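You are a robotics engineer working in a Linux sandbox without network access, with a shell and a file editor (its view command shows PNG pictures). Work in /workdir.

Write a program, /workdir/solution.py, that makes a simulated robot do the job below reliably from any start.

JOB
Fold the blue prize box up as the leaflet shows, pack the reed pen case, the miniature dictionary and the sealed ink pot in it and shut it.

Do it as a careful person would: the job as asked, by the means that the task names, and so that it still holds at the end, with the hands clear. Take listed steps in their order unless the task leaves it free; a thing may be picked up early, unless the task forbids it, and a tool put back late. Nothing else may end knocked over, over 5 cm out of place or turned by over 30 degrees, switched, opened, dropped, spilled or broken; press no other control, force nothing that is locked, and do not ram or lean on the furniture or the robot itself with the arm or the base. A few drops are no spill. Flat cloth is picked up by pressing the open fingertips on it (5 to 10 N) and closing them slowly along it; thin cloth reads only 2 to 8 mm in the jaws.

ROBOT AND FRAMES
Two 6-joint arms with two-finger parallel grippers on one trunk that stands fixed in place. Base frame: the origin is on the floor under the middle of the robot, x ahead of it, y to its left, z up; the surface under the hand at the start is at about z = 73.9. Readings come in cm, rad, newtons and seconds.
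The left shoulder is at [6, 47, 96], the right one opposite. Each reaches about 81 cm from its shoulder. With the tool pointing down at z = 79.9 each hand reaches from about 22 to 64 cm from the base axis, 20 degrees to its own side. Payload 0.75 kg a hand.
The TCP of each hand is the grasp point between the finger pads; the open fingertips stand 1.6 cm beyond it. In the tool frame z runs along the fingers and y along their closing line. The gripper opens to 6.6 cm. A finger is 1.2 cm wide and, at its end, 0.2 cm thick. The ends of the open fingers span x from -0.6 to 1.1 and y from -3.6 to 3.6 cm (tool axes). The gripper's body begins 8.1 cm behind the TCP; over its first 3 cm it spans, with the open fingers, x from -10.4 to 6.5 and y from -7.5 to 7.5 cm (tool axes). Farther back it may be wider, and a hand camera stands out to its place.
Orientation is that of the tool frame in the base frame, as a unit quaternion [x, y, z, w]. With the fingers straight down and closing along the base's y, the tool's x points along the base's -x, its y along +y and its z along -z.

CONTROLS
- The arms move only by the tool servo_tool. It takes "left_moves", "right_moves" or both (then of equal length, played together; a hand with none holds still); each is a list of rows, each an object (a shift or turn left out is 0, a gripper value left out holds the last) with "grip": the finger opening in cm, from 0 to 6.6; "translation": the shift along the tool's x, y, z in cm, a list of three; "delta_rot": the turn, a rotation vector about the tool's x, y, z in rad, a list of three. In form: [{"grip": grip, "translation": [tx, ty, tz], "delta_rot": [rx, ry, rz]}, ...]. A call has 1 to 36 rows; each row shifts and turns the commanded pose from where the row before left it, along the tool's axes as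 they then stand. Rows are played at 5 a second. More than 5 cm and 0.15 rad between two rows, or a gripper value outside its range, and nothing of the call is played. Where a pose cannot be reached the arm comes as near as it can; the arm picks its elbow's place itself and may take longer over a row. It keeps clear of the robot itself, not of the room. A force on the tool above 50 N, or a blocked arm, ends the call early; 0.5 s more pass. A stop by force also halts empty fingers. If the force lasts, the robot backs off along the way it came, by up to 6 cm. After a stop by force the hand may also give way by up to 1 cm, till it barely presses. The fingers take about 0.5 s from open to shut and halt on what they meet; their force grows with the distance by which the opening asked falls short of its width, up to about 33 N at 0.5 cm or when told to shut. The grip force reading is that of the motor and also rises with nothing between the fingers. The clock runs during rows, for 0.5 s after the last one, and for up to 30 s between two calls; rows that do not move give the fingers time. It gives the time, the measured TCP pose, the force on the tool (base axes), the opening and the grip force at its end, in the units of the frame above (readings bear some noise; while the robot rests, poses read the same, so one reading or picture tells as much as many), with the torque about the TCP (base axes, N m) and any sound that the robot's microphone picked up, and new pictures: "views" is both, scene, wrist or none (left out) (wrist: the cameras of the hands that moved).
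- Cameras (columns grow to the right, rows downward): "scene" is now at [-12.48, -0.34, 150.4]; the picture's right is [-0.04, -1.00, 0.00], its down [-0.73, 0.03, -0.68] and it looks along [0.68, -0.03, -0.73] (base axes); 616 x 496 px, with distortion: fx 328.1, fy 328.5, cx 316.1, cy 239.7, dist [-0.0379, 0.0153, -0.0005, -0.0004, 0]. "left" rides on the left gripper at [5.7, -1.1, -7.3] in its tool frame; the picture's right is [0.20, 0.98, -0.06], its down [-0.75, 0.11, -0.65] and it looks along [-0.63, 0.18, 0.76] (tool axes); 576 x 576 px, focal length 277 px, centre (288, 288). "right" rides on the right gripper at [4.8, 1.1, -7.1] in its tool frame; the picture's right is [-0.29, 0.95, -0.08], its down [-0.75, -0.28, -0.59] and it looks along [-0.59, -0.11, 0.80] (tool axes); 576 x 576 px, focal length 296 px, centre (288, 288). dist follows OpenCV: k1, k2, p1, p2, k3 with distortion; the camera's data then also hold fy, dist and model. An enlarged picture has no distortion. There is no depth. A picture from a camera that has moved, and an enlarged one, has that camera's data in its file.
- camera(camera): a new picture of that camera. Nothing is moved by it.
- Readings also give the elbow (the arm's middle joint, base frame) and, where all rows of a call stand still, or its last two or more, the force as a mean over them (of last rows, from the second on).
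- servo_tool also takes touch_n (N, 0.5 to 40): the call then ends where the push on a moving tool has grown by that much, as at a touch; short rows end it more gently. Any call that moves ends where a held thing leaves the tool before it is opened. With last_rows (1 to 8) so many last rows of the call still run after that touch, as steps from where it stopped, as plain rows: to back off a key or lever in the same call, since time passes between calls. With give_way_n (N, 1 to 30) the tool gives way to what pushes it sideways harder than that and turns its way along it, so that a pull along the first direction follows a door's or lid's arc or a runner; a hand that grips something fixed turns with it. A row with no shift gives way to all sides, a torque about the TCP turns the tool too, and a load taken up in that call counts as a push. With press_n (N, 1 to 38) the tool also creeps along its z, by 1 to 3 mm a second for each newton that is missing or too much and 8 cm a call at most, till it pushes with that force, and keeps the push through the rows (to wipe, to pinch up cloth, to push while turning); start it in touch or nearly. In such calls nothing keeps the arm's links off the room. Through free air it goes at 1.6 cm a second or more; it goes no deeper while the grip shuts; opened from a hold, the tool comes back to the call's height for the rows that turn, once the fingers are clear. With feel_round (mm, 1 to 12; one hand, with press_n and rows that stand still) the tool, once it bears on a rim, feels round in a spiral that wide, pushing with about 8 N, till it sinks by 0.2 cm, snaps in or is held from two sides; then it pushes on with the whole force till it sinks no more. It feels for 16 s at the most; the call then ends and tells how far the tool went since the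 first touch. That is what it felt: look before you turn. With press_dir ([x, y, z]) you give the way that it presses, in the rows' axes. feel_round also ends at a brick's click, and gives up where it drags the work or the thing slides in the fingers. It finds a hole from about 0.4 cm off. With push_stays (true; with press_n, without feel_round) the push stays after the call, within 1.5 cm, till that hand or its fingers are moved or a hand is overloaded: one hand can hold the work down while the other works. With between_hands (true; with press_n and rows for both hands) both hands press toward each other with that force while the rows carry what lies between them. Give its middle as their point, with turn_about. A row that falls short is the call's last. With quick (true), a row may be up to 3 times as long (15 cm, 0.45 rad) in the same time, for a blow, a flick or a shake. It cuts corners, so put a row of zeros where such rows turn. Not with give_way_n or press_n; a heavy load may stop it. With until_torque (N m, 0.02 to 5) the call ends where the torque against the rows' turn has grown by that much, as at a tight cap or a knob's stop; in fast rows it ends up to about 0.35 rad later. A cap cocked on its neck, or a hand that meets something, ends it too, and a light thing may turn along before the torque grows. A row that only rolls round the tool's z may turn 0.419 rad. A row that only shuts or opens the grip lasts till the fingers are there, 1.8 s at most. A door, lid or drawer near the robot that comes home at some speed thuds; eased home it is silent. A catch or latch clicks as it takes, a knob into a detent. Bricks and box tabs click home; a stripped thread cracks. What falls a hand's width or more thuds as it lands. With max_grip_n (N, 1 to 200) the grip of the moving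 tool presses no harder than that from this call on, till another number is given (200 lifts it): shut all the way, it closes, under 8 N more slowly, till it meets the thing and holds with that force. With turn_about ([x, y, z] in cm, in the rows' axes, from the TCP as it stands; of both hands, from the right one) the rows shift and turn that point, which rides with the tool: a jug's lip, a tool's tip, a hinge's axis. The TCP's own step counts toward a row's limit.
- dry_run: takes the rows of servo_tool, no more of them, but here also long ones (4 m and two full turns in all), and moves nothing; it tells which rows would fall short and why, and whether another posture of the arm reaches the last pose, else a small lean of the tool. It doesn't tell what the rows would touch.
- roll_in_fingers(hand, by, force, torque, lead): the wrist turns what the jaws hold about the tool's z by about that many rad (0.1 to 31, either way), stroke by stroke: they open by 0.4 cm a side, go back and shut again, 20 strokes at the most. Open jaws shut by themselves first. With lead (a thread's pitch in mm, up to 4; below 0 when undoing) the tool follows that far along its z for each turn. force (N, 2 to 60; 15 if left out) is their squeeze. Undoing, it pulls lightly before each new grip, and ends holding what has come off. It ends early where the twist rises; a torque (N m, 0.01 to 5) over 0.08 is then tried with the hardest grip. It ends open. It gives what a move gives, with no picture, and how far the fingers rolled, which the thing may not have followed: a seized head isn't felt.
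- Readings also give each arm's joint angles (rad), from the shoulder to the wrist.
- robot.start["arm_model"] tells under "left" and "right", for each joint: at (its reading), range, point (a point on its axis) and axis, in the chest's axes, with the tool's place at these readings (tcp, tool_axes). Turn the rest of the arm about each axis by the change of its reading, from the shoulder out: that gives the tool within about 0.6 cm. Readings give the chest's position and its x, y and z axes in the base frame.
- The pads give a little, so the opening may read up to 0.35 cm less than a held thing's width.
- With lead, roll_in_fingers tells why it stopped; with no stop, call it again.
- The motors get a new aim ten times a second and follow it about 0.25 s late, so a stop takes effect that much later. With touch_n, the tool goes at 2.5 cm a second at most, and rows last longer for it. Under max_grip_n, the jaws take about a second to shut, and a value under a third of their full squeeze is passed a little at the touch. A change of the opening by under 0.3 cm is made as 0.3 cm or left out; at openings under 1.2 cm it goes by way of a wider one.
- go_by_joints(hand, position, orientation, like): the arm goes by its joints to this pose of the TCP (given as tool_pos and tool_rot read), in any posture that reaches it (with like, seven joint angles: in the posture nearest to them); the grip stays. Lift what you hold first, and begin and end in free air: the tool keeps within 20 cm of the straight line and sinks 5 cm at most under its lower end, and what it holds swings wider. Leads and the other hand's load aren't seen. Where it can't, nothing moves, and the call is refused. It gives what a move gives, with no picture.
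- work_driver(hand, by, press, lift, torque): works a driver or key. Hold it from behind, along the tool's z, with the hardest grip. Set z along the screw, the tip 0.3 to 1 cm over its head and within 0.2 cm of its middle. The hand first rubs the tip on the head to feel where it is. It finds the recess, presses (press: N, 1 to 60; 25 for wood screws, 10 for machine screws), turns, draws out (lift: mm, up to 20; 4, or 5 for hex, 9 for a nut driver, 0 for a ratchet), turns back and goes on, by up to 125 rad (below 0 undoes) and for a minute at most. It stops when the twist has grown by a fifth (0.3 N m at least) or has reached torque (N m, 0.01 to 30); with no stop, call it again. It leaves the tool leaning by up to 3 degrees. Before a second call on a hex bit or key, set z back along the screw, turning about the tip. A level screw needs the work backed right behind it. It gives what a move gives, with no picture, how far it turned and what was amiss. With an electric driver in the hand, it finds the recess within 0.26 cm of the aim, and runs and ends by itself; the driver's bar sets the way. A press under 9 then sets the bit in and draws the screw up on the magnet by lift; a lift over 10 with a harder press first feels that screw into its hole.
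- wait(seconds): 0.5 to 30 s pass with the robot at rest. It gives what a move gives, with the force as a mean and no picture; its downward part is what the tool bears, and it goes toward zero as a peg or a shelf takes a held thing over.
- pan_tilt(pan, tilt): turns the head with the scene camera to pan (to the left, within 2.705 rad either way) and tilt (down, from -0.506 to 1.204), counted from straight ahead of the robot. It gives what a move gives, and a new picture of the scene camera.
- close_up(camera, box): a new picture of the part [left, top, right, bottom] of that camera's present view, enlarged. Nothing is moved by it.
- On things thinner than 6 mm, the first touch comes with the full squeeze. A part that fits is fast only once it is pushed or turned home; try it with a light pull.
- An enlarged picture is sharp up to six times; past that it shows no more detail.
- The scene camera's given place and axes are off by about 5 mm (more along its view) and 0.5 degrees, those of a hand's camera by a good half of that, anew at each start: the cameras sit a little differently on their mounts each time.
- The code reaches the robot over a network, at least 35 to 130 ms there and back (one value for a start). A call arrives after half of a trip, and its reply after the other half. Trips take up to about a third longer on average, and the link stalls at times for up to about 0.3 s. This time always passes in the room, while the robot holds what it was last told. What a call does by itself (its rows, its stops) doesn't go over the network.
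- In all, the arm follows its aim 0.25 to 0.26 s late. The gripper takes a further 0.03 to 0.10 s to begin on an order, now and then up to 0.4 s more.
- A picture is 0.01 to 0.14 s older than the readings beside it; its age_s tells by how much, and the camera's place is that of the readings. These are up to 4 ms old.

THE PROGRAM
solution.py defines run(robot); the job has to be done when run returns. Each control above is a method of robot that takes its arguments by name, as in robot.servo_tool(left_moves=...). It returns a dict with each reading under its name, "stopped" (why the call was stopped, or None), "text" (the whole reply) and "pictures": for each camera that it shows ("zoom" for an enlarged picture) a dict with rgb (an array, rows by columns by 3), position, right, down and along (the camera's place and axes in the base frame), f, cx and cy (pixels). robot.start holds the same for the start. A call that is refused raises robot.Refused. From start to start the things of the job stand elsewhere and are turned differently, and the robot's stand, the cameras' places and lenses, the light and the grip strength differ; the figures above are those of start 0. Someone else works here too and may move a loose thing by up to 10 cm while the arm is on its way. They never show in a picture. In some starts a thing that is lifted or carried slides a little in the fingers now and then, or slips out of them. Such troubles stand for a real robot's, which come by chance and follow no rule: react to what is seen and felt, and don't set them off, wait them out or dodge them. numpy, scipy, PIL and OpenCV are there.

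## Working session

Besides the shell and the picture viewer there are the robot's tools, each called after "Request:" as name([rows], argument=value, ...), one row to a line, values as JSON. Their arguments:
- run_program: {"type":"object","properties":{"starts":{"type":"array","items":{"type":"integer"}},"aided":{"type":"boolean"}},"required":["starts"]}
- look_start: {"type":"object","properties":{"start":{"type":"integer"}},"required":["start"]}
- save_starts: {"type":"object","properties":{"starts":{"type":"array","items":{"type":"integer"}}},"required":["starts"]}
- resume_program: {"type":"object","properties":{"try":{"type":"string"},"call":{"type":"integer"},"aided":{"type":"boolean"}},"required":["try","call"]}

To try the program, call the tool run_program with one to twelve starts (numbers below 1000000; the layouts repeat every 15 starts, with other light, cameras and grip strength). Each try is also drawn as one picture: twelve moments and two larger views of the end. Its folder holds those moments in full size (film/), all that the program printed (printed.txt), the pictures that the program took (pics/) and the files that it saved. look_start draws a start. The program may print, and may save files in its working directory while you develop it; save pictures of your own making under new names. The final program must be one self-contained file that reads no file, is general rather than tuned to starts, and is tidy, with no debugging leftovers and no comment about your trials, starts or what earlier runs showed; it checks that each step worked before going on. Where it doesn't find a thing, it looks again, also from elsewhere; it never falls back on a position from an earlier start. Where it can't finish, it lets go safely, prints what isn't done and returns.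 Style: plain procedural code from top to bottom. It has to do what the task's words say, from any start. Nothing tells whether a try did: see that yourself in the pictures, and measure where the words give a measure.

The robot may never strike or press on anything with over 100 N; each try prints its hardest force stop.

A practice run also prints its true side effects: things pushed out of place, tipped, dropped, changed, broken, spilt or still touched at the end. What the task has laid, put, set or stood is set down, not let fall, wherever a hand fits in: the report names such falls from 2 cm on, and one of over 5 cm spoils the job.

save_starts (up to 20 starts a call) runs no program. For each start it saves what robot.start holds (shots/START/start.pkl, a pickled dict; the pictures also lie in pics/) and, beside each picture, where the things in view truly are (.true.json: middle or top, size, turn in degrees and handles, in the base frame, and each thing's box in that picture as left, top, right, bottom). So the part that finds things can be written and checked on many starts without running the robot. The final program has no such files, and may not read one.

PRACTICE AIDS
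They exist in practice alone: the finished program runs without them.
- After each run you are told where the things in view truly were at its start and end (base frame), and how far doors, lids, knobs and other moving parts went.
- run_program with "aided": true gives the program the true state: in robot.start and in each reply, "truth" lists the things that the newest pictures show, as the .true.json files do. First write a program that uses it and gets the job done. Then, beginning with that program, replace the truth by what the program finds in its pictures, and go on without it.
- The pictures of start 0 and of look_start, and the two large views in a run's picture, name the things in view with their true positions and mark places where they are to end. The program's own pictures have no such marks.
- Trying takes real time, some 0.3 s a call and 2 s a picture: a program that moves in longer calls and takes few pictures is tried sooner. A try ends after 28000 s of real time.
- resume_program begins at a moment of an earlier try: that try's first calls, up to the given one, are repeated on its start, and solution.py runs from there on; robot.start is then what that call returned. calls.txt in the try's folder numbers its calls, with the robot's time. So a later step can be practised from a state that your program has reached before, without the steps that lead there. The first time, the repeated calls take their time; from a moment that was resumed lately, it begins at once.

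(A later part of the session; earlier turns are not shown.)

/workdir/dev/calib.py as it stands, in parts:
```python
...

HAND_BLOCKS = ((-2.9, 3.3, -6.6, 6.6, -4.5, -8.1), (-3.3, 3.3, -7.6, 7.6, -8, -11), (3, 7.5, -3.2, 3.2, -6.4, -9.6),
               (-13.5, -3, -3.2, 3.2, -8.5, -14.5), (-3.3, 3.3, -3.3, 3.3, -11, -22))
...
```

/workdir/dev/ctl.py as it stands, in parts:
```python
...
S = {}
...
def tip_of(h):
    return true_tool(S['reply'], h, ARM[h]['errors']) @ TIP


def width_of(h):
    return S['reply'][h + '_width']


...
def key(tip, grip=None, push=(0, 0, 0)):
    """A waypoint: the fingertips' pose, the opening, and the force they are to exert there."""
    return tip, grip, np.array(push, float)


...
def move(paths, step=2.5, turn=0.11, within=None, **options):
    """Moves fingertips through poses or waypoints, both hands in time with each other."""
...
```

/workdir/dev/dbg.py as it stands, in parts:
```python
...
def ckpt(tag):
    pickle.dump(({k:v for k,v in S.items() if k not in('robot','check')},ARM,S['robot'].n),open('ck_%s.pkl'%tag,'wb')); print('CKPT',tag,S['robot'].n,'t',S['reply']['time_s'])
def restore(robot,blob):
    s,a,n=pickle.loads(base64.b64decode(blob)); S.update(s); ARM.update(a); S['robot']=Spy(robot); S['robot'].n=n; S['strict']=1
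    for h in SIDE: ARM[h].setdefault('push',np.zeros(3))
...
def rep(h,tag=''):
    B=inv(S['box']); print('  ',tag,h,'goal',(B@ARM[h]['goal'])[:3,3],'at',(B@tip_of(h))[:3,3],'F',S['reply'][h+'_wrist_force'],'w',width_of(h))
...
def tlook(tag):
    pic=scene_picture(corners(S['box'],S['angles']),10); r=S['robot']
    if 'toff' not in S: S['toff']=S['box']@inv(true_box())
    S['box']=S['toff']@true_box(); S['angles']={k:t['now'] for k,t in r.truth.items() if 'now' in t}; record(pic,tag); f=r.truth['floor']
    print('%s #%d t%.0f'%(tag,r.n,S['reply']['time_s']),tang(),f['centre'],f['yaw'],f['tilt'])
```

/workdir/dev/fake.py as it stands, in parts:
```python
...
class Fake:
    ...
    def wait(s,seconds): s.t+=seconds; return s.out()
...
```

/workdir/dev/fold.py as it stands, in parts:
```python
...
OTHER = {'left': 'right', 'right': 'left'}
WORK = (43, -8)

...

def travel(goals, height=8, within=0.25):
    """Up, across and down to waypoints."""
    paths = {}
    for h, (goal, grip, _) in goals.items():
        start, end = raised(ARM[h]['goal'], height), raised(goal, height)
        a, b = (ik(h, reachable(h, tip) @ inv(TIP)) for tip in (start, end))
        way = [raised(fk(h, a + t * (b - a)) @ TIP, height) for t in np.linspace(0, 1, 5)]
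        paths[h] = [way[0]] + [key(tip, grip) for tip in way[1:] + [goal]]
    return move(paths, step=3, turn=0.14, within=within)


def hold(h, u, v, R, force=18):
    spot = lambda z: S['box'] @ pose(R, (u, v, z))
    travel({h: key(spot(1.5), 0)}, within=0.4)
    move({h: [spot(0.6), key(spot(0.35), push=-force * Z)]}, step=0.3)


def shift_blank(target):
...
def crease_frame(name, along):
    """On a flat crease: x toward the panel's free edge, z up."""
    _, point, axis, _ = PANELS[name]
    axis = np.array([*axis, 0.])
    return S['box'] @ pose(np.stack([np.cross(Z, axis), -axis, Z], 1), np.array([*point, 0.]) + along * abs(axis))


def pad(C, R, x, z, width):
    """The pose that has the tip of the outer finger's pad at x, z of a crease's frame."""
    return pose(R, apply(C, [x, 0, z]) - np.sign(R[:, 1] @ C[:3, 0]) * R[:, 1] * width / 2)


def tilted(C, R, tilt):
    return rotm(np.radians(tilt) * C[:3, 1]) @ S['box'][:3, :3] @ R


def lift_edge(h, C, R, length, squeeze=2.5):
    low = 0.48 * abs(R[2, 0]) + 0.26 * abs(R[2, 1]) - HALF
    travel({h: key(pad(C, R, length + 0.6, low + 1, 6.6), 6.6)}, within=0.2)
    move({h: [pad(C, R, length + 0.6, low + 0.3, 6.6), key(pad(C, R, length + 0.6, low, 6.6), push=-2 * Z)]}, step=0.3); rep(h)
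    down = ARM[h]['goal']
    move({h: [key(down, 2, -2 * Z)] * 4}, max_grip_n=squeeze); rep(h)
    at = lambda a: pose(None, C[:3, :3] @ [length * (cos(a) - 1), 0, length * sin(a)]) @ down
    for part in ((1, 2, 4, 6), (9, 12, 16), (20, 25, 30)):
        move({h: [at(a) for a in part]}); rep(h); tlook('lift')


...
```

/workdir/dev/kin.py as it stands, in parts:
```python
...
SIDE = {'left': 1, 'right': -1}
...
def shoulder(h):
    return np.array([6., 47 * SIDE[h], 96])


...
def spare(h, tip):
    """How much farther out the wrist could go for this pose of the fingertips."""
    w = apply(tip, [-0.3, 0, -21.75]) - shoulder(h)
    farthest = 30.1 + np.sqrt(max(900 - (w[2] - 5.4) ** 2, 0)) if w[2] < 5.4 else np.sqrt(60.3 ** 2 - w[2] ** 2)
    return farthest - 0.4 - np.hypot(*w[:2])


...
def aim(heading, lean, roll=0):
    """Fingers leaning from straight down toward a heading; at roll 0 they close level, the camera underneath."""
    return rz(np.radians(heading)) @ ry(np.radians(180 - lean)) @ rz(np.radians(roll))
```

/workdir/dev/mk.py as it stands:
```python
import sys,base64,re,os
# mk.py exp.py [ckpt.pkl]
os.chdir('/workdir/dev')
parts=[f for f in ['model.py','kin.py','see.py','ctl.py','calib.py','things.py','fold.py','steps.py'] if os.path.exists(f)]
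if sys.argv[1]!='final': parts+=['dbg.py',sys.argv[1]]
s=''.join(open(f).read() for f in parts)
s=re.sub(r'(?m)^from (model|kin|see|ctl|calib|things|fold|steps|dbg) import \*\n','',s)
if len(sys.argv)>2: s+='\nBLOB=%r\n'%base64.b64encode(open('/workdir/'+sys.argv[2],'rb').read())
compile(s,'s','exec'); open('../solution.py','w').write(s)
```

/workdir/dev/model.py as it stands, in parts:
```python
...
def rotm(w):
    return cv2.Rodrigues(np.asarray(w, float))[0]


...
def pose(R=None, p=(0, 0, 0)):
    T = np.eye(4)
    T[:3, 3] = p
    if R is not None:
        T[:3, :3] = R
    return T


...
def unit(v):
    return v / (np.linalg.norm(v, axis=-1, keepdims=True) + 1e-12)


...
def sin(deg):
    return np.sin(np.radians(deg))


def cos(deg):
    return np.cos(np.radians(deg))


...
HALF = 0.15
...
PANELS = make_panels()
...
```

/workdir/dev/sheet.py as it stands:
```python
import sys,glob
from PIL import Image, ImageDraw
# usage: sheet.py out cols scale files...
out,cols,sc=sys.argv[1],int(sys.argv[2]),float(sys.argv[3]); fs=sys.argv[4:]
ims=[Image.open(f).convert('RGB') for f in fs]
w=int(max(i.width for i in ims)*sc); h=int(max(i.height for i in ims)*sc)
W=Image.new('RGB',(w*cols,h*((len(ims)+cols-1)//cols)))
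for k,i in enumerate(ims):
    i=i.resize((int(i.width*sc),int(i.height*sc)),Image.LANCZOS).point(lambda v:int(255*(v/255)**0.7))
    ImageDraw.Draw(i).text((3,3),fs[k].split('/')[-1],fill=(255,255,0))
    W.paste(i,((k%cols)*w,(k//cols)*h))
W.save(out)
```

Request:
run_program(starts=[0], aided=true)

```text
start 0: the program ran to its end; ended at 104 s after 86 calls; force stops 0; side effects: none; picture: runs/022_start0/film.png
truly, at the start (base frame, cm): blue prize box middle [42.5, -12.3, 74.0], turned 2.0 degrees; reed pen case middle [42.8, 24.4, 75.0], turned -2.0 degrees; blue prize box inside top [42.5, -12.2, 74.2], turned 2.0 degrees; miniature dictionary middle [56.5, -37.8, 75.1], turned -62.0 degrees; sealed ink pot middle [36.2, -35.0, 75.5], turned -133.0 degrees; blue prize box inner wall middle [43.0, -26.1, 74.0], turned to 0.0 degrees (shut 90.0, open 0.0); blue prize box wall top middle [42.9, -23.6, 74.0], turned to -0.0 degrees (shut 90.0, open 0.0); blue prize box left front ear middle [32.0, -21.7, 74.0], turned to -0.0 degrees (shut 90.0, open 0.0); blue prize box front wall middle [42.8, -21.2, 74.0], turned to -0.0 degrees (shut 90.0, open 0.0); blue prize box left lid wing middle [32.1, 4.7, 74.0], turned to 0.0 degrees (shut 90.0, open 0.0); blue prize box lid middle [41.9, 4.8, 74.0], turned to -0.0 degrees (shut 90.0, open 0.0); blue prize box left back ear middle [31.4, -3.9, 74.0], turned to 0.0 degrees (shut 90.0, open 0.0); blue prize box back wall middle [42.2, -3.5, 74.0], turned to -0.0 degrees (shut 90.0, open 0.0); blue prize box left side middle [31.7, -12.7, 74.0], turned to 0.0 degrees (shut 90.0, open 0.0); blue prize box lid flap middle [41.7, 12.6, 74.0], turned to 0.0 degrees (shut 90.0, open 0.0);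 blue prize box right front ear middle [53.6, -21.0, 74.0], turned to -0.0 degrees (shut 90.0, open 0.0)
truly, at the end (base frame, cm): blue prize box middle [42.3, -12.3, 74.0], turned 0.0 degrees; reed pen case middle [42.8, 24.4, 75.0], turned -2.0 degrees; blue prize box inside top [42.3, -12.2, 74.2], turned 0.0 degrees; miniature dictionary middle [56.5, -37.8, 75.1], turned -62.0 degrees; sealed ink pot middle [36.2, -35.0, 75.5], turned -133.0 degrees; blue prize box left side middle [31.5, -12.4, 74.3], turned to 7.4 degrees (shut 90.0, open 0.0); blue prize box left front ear middle [31.5, -21.4, 74.3], turned to 0.0 degrees (shut 90.0, open 0.0); blue prize box left back ear middle [31.4, -3.6, 74.3], turned to 0.0 degrees (shut 90.0, open 0.0); blue prize box front wall middle [42.3, -21.2, 74.0], turned to 0.1 degrees (shut 90.0, open 0.0); blue prize box wall top middle [42.3, -23.6, 74.0], turned to -0.0 degrees (shut 90.0, open 0.0); blue prize box inner wall middle [42.3, -26.1, 74.0], turned to -0.0 degrees (shut 90.0, open 0.0); blue prize box back wall middle [42.2, -3.5, 74.0], turned to 0.0 degrees (shut 90.0, open 0.0); blue prize box left lid wing middle [32.4, 5.0, 74.0], turned to 0.0 degrees (shut 90.0, open 0.0); blue prize box right side middle [53.1, -12.3, 74.3], turned to 8.5 degrees (shut 90.0, open 0.0); blue prize box right front ear middle [53.1, -21.3, 74.3], turned to 0.0 degrees (shut 90.0, open 0.0); blue prize box lid middle [42.2, 4.8, 74.0], turned to -0.0 degrees (shut 90.0, open 0.0)
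truly, parts that move: blue prize box inner wall turns from 90 (shut) to 0 (open) degrees: 0 at the start, 0 to 0 on the way, -0 at the end; blue prize box wall top turns from 90 (shut) to 0 (open) degrees: -0 at the start, -0 to -0 on the way, -0 at the end; blue prize box left front ear turns from 90 (shut) to 0 (open) degrees: -0 at the start, -0 to -0 on the way, 0 at the end; blue prize box front wall turns from 90 (shut) to 0 (open) degrees: -0 at the start, -0 to 0.1 on the way, 0.1 at the end; blue prize box left lid wing turns from 90 (shut) to 0 (open) degrees: 0 at the start, 0 to 0 on the way, 0 at the end; blue prize box lid turns from 90 (shut) to 0 (open) degrees: -0 at the start, -0 to -0 on the way, -0 at the end; blue prize box left back ear turns from 90 (shut) to 0 (open) degrees: 0 at the start, 0 to 0 on the way, 0 at the end; blue prize box back wall turns from 90 (shut) to 0 (open) degrees: -0 at the start, -0 to -0 on the way, 0 at the end
calibration misfit 0.4954486157053007
cal #32 t44  [42.5, -12.3, 74.0] 2.0 0
CKPT cal 32 t 43.9
   CHECK 37 {'right reach': -0.2}
  down far a=0.0 tilt 4.5 [ 4.42 -0.07 -0.19] [-2.08 -0.08  0.32] w 6.52 g 0.1 [8.1, 6.6, 12.2] [42.5, -12.3]
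  edge far a=-0.0 tilt 4.3 [ 4.1  -0.06 -0.17] [-1.57 -0.06  0.26] w 5.69 g 1.1 [-9.3, -6.7, 5.7] [42.2, -12.3]
  press far a=0.0 tilt 2.9 [ 4.07 -0.14 -0.13] [-1.55 -0.15  0.15] w 5.62 g 0.1 [15.6, 8.0, 30.9] [42.2, -12.3]
  squeeze far a=-0.0 tilt 3.1 [ 3.89 -0.09 -0.13] [-1.5  -0.1   0.16] w 5.40 g 9.2 [2.7, 0.1, 29.5] [42.2, -12.3]
   far a=1.9 tilt 1.6 [ 3.75 -0.19 -0.  ] [-1.6  -0.17  0.15] w 5.36 g 8.4 [13.6, 7.8, 13.5] [42.1, -12.3]
   far a=5.6 tilt -1.3 [ 3.55 -0.38  0.25] [-1.81 -0.33  0.13] w 5.36 g 8.0 [12.6, 8.3, 12.4] [41.9, -12.4]
   far a=9.3 tilt -4.2 [ 3.36 -0.46  0.54] [-1.95 -0.42  0.15] w 5.33 g 9.4 [11.6, 8.7, 13.1] [41.8, -12.5]
   far a=13.7 tilt -7.6 [ 3.24 -0.52  0.86] [-2.   -0.46  0.16] w 5.29 g 8.1 [9.9, 7.9, 13.1] [41.7, -12.5]
   far a=19.9 tilt -12.5 [ 3.12 -0.54  1.33] [-2.02 -0.49  0.18] w 5.26 g 9.4 [10.7, 7.2, 13.0] [41.7, -12.5]
   far a=27.3 tilt -18.2 [ 2.81 -0.64  1.85] [-2.1  -0.57  0.21] w 5.18 g 9.8 [9.3, 8.8, 14.6] [41.6, -12.6]
free #60 t76 far=8 [41.3, -12.6, 74.0] 0.0 0
  down near a=0.0 tilt 4.8 [ 4.74  0.05 -0.09] [-1.82  0.08  0.47] w 6.59 g 0.1 [1.0, 0.5, 6.9] [41.3, -12.6]
  edge near a=0.0 tilt 4.0 [ 4.7   0.   -0.11] [-1.01 -0.05  0.28] w 5.72 g 4.3 [-11.7, -7.8, 8.9] [41.3, -12.6]
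  press near a=0.0 tilt 3.1 [ 4.67  0.07 -0.06] [-0.9   0.07  0.24] w 5.58 g 0.0 [0.4, 7.1, 23.1] [41.3, -12.6]
  squeeze near a=0.1 tilt 3.0 [ 4.42  0.18 -0.07] [-0.75  0.15  0.2 ] w 5.18 g 13.0 [-1.2, 3.6, 28.9] [41.1, -12.6]
   near a=3.1 tilt 0.5 [4.47 0.24 0.15] [-0.71  0.2   0.2 ] w 5.18 g 16.2 [-9.3, -6.7, 26.1] [41.1, -12.6]
   near a=6.5 tilt -2.1 [4.44 0.22 0.41] [-0.73  0.17  0.22] w 5.18 g 15.8 [-10.0, -6.1, 25.7] [41.1, -12.6]
   near a=10.0 tilt -5.0 [4.37 0.19 0.65] [-0.76  0.16  0.2 ] w 5.15 g 15.1 [-10.5, -7.8, 27.1] [41.2, -12.6]
   near a=14.3 tilt -8.5 [4.2  0.11 0.97] [-0.85  0.11  0.21] w 5.11 g 14.0 [-11.9, -8.3, 27.1] [41.3, -12.6]
   near a=19.8 tilt -13.0 [ 3.73 -0.09  1.36] [-1.22 -0.1   0.21] w 5.08 g 13.0 [-12.0, -8.4, 27.9] [41.7, -12.4]
   near a=26.1 tilt -17.9 [ 3.38 -0.2   1.81] [-1.37 -0.17  0.25] w 5.00 g 15.7 [-12.3, -9.0, 29.5] [41.9, -12.4]
free #86 t104 far=8 near=7 [42.3, -12.3, 74.0] 0.0 0
```

```bash
cd /workdir
cd dev; python3 - <<'E'
s=open('fold.py').read()
s=s[:s.index('def lift_edge')]+'''def start_fold(h, name, along, upright, length, roll=32):
    """One fingertip presses on the card behind the crease, the other squeezes the edge, and the hand rolls."""
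    C = crease_frame(name, along)

    def at(tilt, x, z, width):
        return pad(C, tilted(C, upright, tilt), x, z, -width)

    x = length + 0.5 - 6.6
    travel({h: key(at(4.5, x, 1.4, 6.6), 6.6)}, within=0.15)
    move({h: [at(4.5, x, 0.7, 6.6), key(at(4.5, x, 0.45, 6.6), push=-Z)] + [key(at(4.5, x + 0.3, 0.35, 5.6), 5.6, -Z)] * 3
         + [key(at(4.5 - 1.5 * k, x + 0.3, 0.25, 5.6), push=-24 * k * Z) for k in (0.25, 0.5, 0.75, 1)]}, step=0.3)
    move({h: [key(at(tilt, x + 0.45, 0.25, 5.3), 3, -24 * Z) for tilt in [3, 3, 3, 2, 1] + list(np.linspace(0, -roll, 14))]}, max_grip_n=12)
    print('   start', name, width_of(h)); tlook('rolled')
    width = width_of(h)
    move({h: [key(tip_of(h), width), key(tip_of(h), 6.6)]}, max_grip_n=200)
    move({h: [at(-roll / 2, x, 4, 6.6)]})


def push_over(h, name, along, upright, length, end):
    C = crease_frame(name, along)
    R = tilted(C, upright, 5)
    way = []
    for a in np.linspace(S['angles'].get(name, 0), end, 18):
        x, z = (length * cos(a), length * sin(a) - 1.3) if a < 90 else ((length - 1.3) * cos(a), (length - 1.3) * sin(a))
        way.append(pad(C, R, x + HALF * sin(a) - 0.2 * max(cos(a), 0), max(z - HALF * cos(a), 0.2), 6.6))
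    travel({h: key(pad(C, R, length + 0.7, 0.4, 6.6), 6.6)})
    move({h: way}, step=0.6, max_grip_n=200); rep(h)
    return way


def fold_side(name):
    way = push_over('right', name, -2.5, aim(90, 10, 180), 4.32, 136)
    wait(7); tlook('held')
    move({'right': way[:6:-2]})


def fold_ear(h, name, angle):
    side, end = (1 if name.startswith('far') else -1), (1 if name.endswith('be') else -1)
    wall = 8.65 + 2.6 / np.tan(np.radians(S['angles'][PANELS[name][0]]))
    R = aim(-90 * end, 12, 180)

    def at(x, y, width):
        return key(S['box'] @ pose(R, (side * (wall + x + width / 2), end * (6.33 - y), 2.6)), width)

    width = 0.32 + 2.8 * np.tan(np.radians(180 - angle))
    way = [at(2, -3.2, 1.5), at(0, -3.2, 1.5), at(-1.5, -2.6, 3.2), at(-2.6, -1, 4.2), at(-2.8, 0.8, 4.2), at(-2.6, 2.3, 3.4), at(-0.2 - width, 2.3, width)]
    travel({h: way[0]})
    move({h: way}, step=0.7); rep(h)
    wait(7); tlook('held')
    move({h: way[:2:-1]}, step=1)


def raise_front():
    upright = aim(0, 0, 0)
    way = push_over('right', 'inner', 0, upright, 4.3, 88)
    C = crease_frame('inner', 0)
    at = lambda a: S['box'] @ pose(upright, (0, -6.65 - 4.7 * cos(a), 3 + 4 * sin(a)))
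    tlook('pushed')
    move({'right': [key(pad(C, way[-1][:3, :3], 0.2, 3, w), w) for w in (5, 3.5, 2, 1)] + [key(at(0), 0)] * 3}, max_grip_n=12); tlook('gripped')
    move({'right': [at(a) for a in range(0, 46, 5)]}); rep('right'); tlook('45')
    move({'right': [at(a) for a in range(50, 96, 5)]}); rep('right')
    wait(7); tlook('held')
    move({'right': [key(at(90), 3), key(at(80), 6)]}, max_grip_n=200)
'''
open('fold.py','w').write(s)
s=open('calib.py').read()
s=s.replace("((-2.9, 3.3, -6.6, 6.6, -4.5, -8.1), ","((-2.9, 3.3, -3.4, 3.4, -4.5, -8.1), ")
open('calib.py','w').write(s)
E
cat > e8.py <<'E'
def away(h): travel({h:key(S['box']@pose(aim(-90*SIDE[h],15,180),(-3,20*SIDE[h],10)))},within=9)
def run(robot):
    restore(robot,BLOB)
    for name in ('far','near'):
        start_fold('right',name,-3,aim(90,0,180),4.32); S['angles'][name]=19; tlook('free')
    away('right'); hold('left',0,4,aim(-80,28,180),22); tlook('hold'); ckpt('a')
    for name in ('near','far'):
        fold_side(name); S['angles'][name]=78; tlook('free')
    away('right'); away('left'); tlook('sides'); ckpt('b')
    hold('right',0,-8,aim(80,15,180),15); tlook('hold')
    for name in ('near_be','far_be'):
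        fold_ear('left',name,152); tlook('free')
    away('right'); hold('left',0,4,aim(-80,28,180),22); tlook('hold')
    for name in ('near_fe','far_fe'):
        fold_ear('right',name,152); tlook('free')
    away('right'); away('left'); tlook('ears'); ckpt('c')
E
python3 mk.py e8.py runs/022_start0/ck_cal.pkl; python3 fake.py | grep -B1 CHECK
```

```text
-- rolled 35
   CHECK 36 {'right low': -0.1}
--
-- a 45
   CHECK 47 {'hands': -2.3}
--
-- free 49
   CHECK 51 {'hands': -1.8}
--
-- free 61
   CHECK 62 {'left reach': -6.0}
   CHECK 67 {'left reach': -7.5}
--
-- free 76
   CHECK 77 {'right far': -0.1}
```

```bash
cd /workdir/dev; python3 - <<'E'
s=open('fold.py').read()
s=s.replace("WORK = (43, -8)","WORK = (40.5, -9)")
s=s.replace('''def travel(''','''def leaned(h, tip, axis=None, margin=1.8):
    """The pose turned about the fingertips, as little as brings the wrist within easy reach."""
    inward = unit((shoulder(h) - tip[:3, 3]) * [1, 1, 0])
    axis = np.cross(Z, inward) if axis is None else axis * np.sign(axis @ np.cross(Z, inward))
    for a in np.radians(np.arange(0, 40, 0.5)):
        turned = pose(rotm(a * axis) @ tip[:3, :3], tip[:3, 3])
        if spare(h, turned) >= margin:
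            break
    return turned


def travel(''',1)
s=s.replace("""    R = aim(-90 * end, 12, 180)
""","""    R = aim(90, 6 - 6 * end, 180)
""").replace("key(S['box'] @ pose(R, (side * (wall + x + width / 2), end * (6.33 - y), 2.6)), width)","key(leaned(h, S['box'] @ pose(R, (side * (wall + x + width / 2), end * (6.33 - y), 2.6))), width)")
s=s.replace("push_over('right', name, -2.5, aim(90, 10, 180), 4.32, 136)","push_over('right', name, -3.2, aim(90, 18, 180), 4.32, 136)")
s=s.replace("""    x = length + 0.5 - 6.6
""","""    x = length + 0.5 - 6.6
    first = at(4.5, x, 0, 6.6)
    upright = S['box'][:3, :3].T @ rotm(np.radians(-4.5) * C[:3, 1]) @ leaned(h, first, first[:3, 1])[:3, :3]
""")
open('fold.py','w').write(s)
E
cat > e8.py <<'E'
def away(h): travel({h:key(S['box']@pose(aim(-90*SIDE[h],15,180),(-3,4+22*SIDE[h],10)))},within=9)
def run(robot):
    restore(robot,BLOB)
    W=pose(None,(*WORK,S['box'][2,3])); shift_blank(W); S['box']=W; away('left'); tlook('moved')
    for name in ('far','near'):
        start_fold('right',name,-4,aim(90,0,180),4.32); S['angles'][name]=19; tlook('free')
    away('right'); hold('left',0,4.8,aim(-80,28,180),22); tlook('hold'); ckpt('a')
    for name in ('near','far'):
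        fold_side(name); S['angles'][name]=78; tlook('free')
    away('right'); tlook('sides'); ckpt('b')
    for name in ('near_fe','far_fe'):
        fold_ear('right',name,152); tlook('free')
    away('right'); hold('left',0,17,aim(-80,28,180),22); tlook('hold')
    for name in ('near_be','far_be'):
        fold_ear('right',name,152); tlook('free')
    away('right'); away('left'); tlook('ears'); ckpt('c')
E
python3 mk.py e8.py runs/022_start0/ck_cal.pkl; python3 fake.py | grep -B1 CHECK
```

```text
-- moved 35
   CHECK 38 {'right lim': -1.7}
--
-- hold 68
   CHECK 69 {'hands': -0.1}
--
-- free 72
   CHECK 74 {'hands': -0.2}
```

```bash
cd /workdir/dev; sed -i "s/start_fold('right',name,-4,aim(90,0,180)/start_fold('right',name,-4,aim(90,0,0)/" e8.py; python3 mk.py e8.py runs/022_start0/ck_cal.pkl; python3 fake.py | grep -B1 CHECK
```

```text
-- hold 68
   CHECK 69 {'hands': -0.1}
--
-- free 72
   CHECK 74 {'hands': -0.2}
```

Request:
resume_program(try="runs/022_start0", call=32, aided=true)

```text
start 0: the program ran to its end; ended at 244 s after 86 calls; force stops 0; side effects: none; picture: runs/023_start0/film.png
truly, at the start (base frame, cm): blue prize box middle [42.5, -12.3, 74.0], turned 2.0 degrees; reed pen case middle [42.8, 24.4, 75.0], turned -2.0 degrees; blue prize box inside top [42.5, -12.2, 74.2], turned 2.0 degrees; miniature dictionary middle [56.5, -37.8, 75.1], turned -62.0 degrees; sealed ink pot middle [36.2, -35.0, 75.5], turned -133.0 degrees; blue prize box inner wall middle [43.0, -26.1, 74.0], turned to 0.0 degrees (shut 90.0, open 0.0); blue prize box wall top middle [42.9, -23.6, 74.0], turned to -0.0 degrees (shut 90.0, open 0.0); blue prize box left front ear middle [32.0, -21.7, 74.0], turned to -0.0 degrees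 (shut 90.0, open 0.0); blue prize box front wall middle [42.8, -21.2, 74.0], turned to -0.0 degrees (shut 90.0, open 0.0); blue prize box left lid wing middle [32.1, 4.7, 74.0], turned to 0.0 degrees (shut 90.0, open 0.0); blue prize box lid middle [41.9, 4.8, 74.0], turned to -0.0 degrees (shut 90.0, open 0.0); blue prize box left back ear middle [31.4, -3.9, 74.0], turned to 0.0 degrees (shut 90.0, open 0.0); blue prize box back wall middle [42.2, -3.5, 74.0], turned to -0.0 degrees (shut 90.0, open 0.0); blue prize box left side middle [31.7, -12.7, 74.0], turned to 0.0 degrees (shut 90.0, open 0.0); blue prize box lid flap middle [41.7, 12.6, 74.0], turned to 0.0 degrees (shut 90.0, open 0.0); blue prize box right front ear middle [53.6, -21.0, 74.0], turned to -0.0 degrees (shut 90.0, open 0.0)
truly, at the end (base frame, cm): blue prize box middle [39.0, -7.5, 74.0], turned 0.0 degrees; reed pen case middle [42.8, 24.4, 75.0], turned -2.0 degrees; blue prize box inside top [39.0, -7.3, 74.2], turned 0.0 degrees; miniature dictionary middle [56.5, -37.8, 75.1], turned -62.0 degrees; sealed ink pot middle [36.2, -35.0, 75.5], turned -133.0 degrees; blue prize box lid flap middle [38.9, 17.5, 74.0], turned to 0.1 degrees (shut 90.0, open 0.0); blue prize box inner wall middle [39.0, -21.3, 74.1], turned to 0.9 degrees (shut 90.0, open 0.0); blue prize box wall top middle [39.0, -18.8, 74.1], turned to 0.1 degrees (shut 90.0, open 0.0); blue prize box lid middle [38.9, 9.6, 74.0], turned to 0.2 degrees (shut 90.0, open 0.0); blue prize box left front ear middle [30.0, -16.6, 76.1], turned to 2.6 degrees (shut 90.0, open 0.0); blue prize box front wall middle [39.0, -16.3, 74.0], turned to 0.8 degrees (shut 90.0, open 0.0); blue prize box left lid wing middle [29.1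, 9.9, 74.0], turned to 0.1 degrees (shut 90.0, open 0.0); blue prize box right front ear middle [48.4, -16.5, 76.0], turned to -0.5 degrees (shut 90.0, open 0.0); blue prize box right lid wing middle [48.7, 9.9, 74.0], turned to 0.3 degrees (shut 90.0, open 0.0); blue prize box left back ear middle [29.9, 1.2, 76.1], turned to 1.2 degrees (shut 90.0, open 0.0); blue prize box back wall middle [39.0, 1.3, 74.0], turned to -0.2 degrees (shut 90.0, open 0.0)
truly, parts that move: blue prize box inner wall turns from 90 (shut) to 0 (open) degrees: 0 at the start, 0 to 3.5 on the way, 0.9 at the end; blue prize box wall top turns from 90 (shut) to 0 (open) degrees: -0 at the start, -0 to 2.5 on the way, 0.1 at the end; blue prize box left front ear turns from 90 (shut) to 0 (open) degrees: -0 at the start, -0 to 15.9 on the way, 2.6 at the end; blue prize box front wall turns from 90 (shut) to 0 (open) degrees: -0 at the start, -8 to 0.9 on the way, 0.8 at the end; blue prize box left lid wing turns from 90 (shut) to 0 (open) degrees: 0 at the start, 0 to 0.1 on the way, 0.1 at the end; blue prize box lid turns from 90 (shut) to 0 (open) degrees: -0 at the start, -0.6 to 0.4 on the way, 0.2 at the end; blue prize box left back ear turns from 90 (shut) to 0 (open) degrees: 0 at the start, -2 to 1.2 on the way, 1.2 at the end; blue prize box back wall turns from 90 (shut) to 0 (open) degrees: -0 at the start, -0.5 to 2.2 on the way, -0.2 at the end
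moved #37 t60  [40.0, -9.7, 74.0] 0.0 0
   start far 5.0
rolled #45 t79 far=43 [39.4, -10.1, 74.0] 0.0 0
free #48 t81 far=17 [38.2, -10.0, 74.0] -1.0 0
   start near 5.11
rolled #54 t99 near=43 [39.1, -9.3, 74.0] -2.0 0
free #57 t101 near=17 [40.1, -9.1, 74.0] -2.0 0
hold #61 t112 far=17 near=17 [40.0, -8.9, 74.0] -2.0 0
CKPT a 61 t 112.4
    right goal [-3.29 -3.2   2.49] at [-3.4  -3.15  2.76] F [-7.4, -6.0, 6.5] w 6.59
held #66 t128 far=17 near=131 [40.2, -8.7, 74.0] -1.0 0
free #68 t130 far=17 near=77 [40.2, -8.7, 74.0] -1.0 0
    right goal [ 3.29 -3.2   2.49] at [ 4.13 -3.21  3.24] F [11.0, 3.0, 0.0] w 6.59
held #74 t147 far=113 near=77 [40.1, -8.7, 74.0] -2.0 0
free #76 t149 far=66 near=77 [40.1, -8.7, 74.0] -2.0 0
sides #78 t153 far=66 near=77 [40.1, -8.7, 74.0] -2.0 0
CKPT b 78 t 152.7
    right goal [-8.14 -4.03  2.6 ] at [-7.73 -6.04  2.56] F [-15.3, -34.4, 20.4] w 1.73
held #83 t168 back=2 far=66 front=-8 inner=4 near=120 near_be=-2 near_fe=16 top=2 [41.5, -6.5, 74.2] -10.0 2
free #85 t170 back=2 far=66 front=-8 inner=3 near=119 near_be=-2 near_fe=16 top=2 [41.0, -7.3, 74.2] -7.0 2
    right goal [ 8.72 -4.03  2.6 ] at [10.88 -6.51  2.61] F [13.1, -8.9, 1.9] w 1.69
held #90 t186 far=93 far_fe=13 inner=1 near=77 near_be=-1 [40.8, -8.0, 74.0] 2.0 0
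free #92 t188 far=119 far_fe=2 inner=1 near=77 near_be=-1 [39.9, -8.4, 74.0] -1.0 0
hold #97 t197 inner=1 near_be=-1 near_fe=4 [39.2, -8.1, 74.0] -2.0 0
   CHECK 101 {'hands': -0.5}
    right goal [-8.14  4.03  2.6 ] at [-8.54  4.43  2.53] F [-4.8, -4.7, 3.1] w 1.84
held #103 t215 near=112 near_be=1 near_fe=2 [39.8, -8.1, 74.0] 0.0 0
free #105 t217 back=1 far=68 front=-1 near=131 near_be=-2 near_fe=2 [40.1, -8.1, 74.2] 1.0 1
   CHECK 111 {'hands': -0.3}
    right goal [8.61 4.03 2.6 ] at [8.74 4.36 2.79] F [-8.1, -8.2, 4.1] w 1.84
held #113 t235 far=113 far_be=1 front=1 near_be=1 [39.8, -8.2, 74.0] 0.0 0
free #115 t237 far=122 far_be=1 front=1 near=77 near_be=1 [39.5, -8.2, 74.0] 0.0 0
ears #118 t244 front=1 inner=1 near_be=1 near_fe=3 [39.0, -7.5, 74.0] 0.0 0
CKPT c 118 t 243.8
```

```bash
cd /workdir; python3 dev/sheet.py view/a.png 3 0.68 runs/023_start0/s_{061,074,078,083,090,118}*.png
```

```text
(no output)
```

View /workdir/view/a.png

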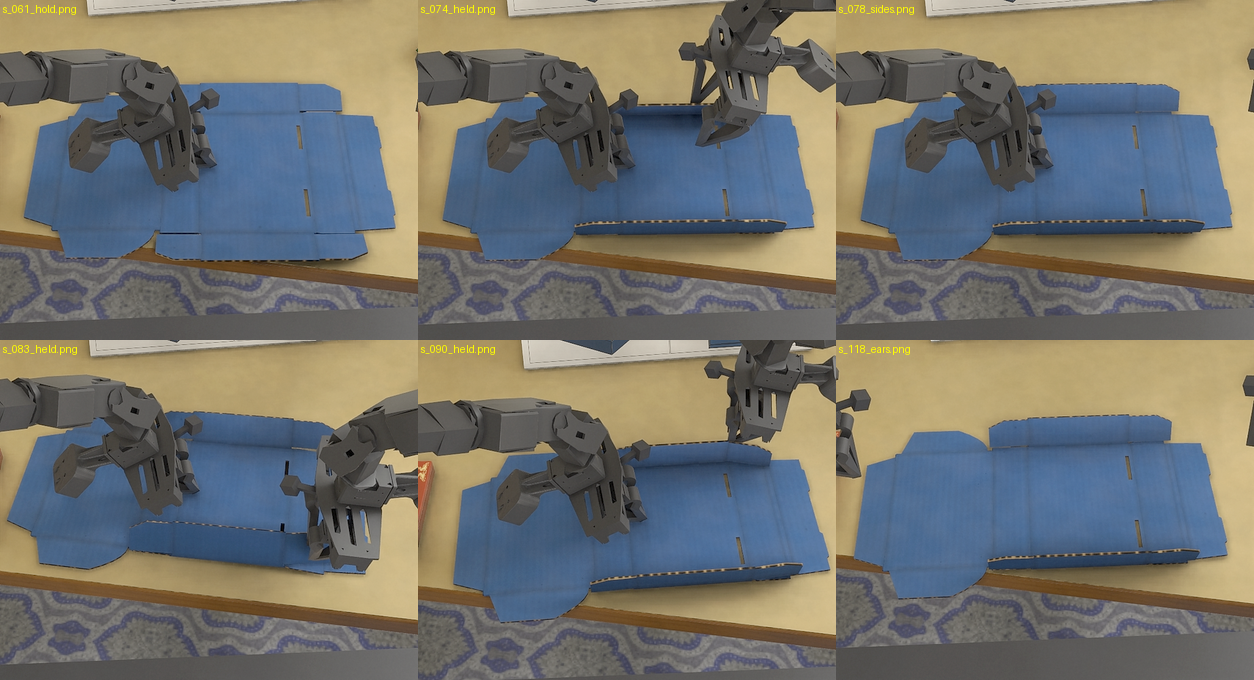

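```bash
cd /workdir; ls; ls dev runs; wc -l dev/*.py
```

```text
__pycache__
dev
pics
runs
shots
solution.py
start0
view
dev:
base0.py
build.sh
cal.pkl
cal1.py
cal2.py
calib.py
ctl.py
dbg.py
e1.py
e2.py
e3.py
e4.py
e5.py
e6.py
e7.py
e8.py
e_cal.py
fake.py
fing.py
fold.py
geo1.py
geo2.py
kin.py
mk.py
model.py
model_old.py
see.py
sheet.py
t.py
tv.py

runs:
002_start0
003_start0
004_start11
004_start8
005_start6
006_start6
007_start6
008_start6
009_start6
010_start6
011_start6
012_start6
013_start6
014_start6
015_start6
016_start6
017_start6
018_start6
019_start6
020_start6
021_start6
022_start0
023_start0
   42 dev/base0.py
   27 dev/cal1.py
   20 dev/cal2.py
  139 dev/calib.py
  131 dev/ctl.py
  100 dev/dbg.py
   10 dev/e1.py
   23 dev/e2.py
   13 dev/e3.py
   10 dev/e4.py
   12 dev/e5.py
   22 dev/e6.py
   26 dev/e7.py
   16 dev/e8.py
   21 dev/e_cal.py
   22 dev/fake.py
   42 dev/fing.py
  133 dev/fold.py
   31 dev/geo1.py
   17 dev/geo2.py
   84 dev/kin.py
    9 dev/mk.py
  155 dev/model.py
   93 dev/model_old.py
  207 dev/see.py
   12 dev/sheet.py
   13 dev/t.py
   12 dev/tv.py
 1442 total
```

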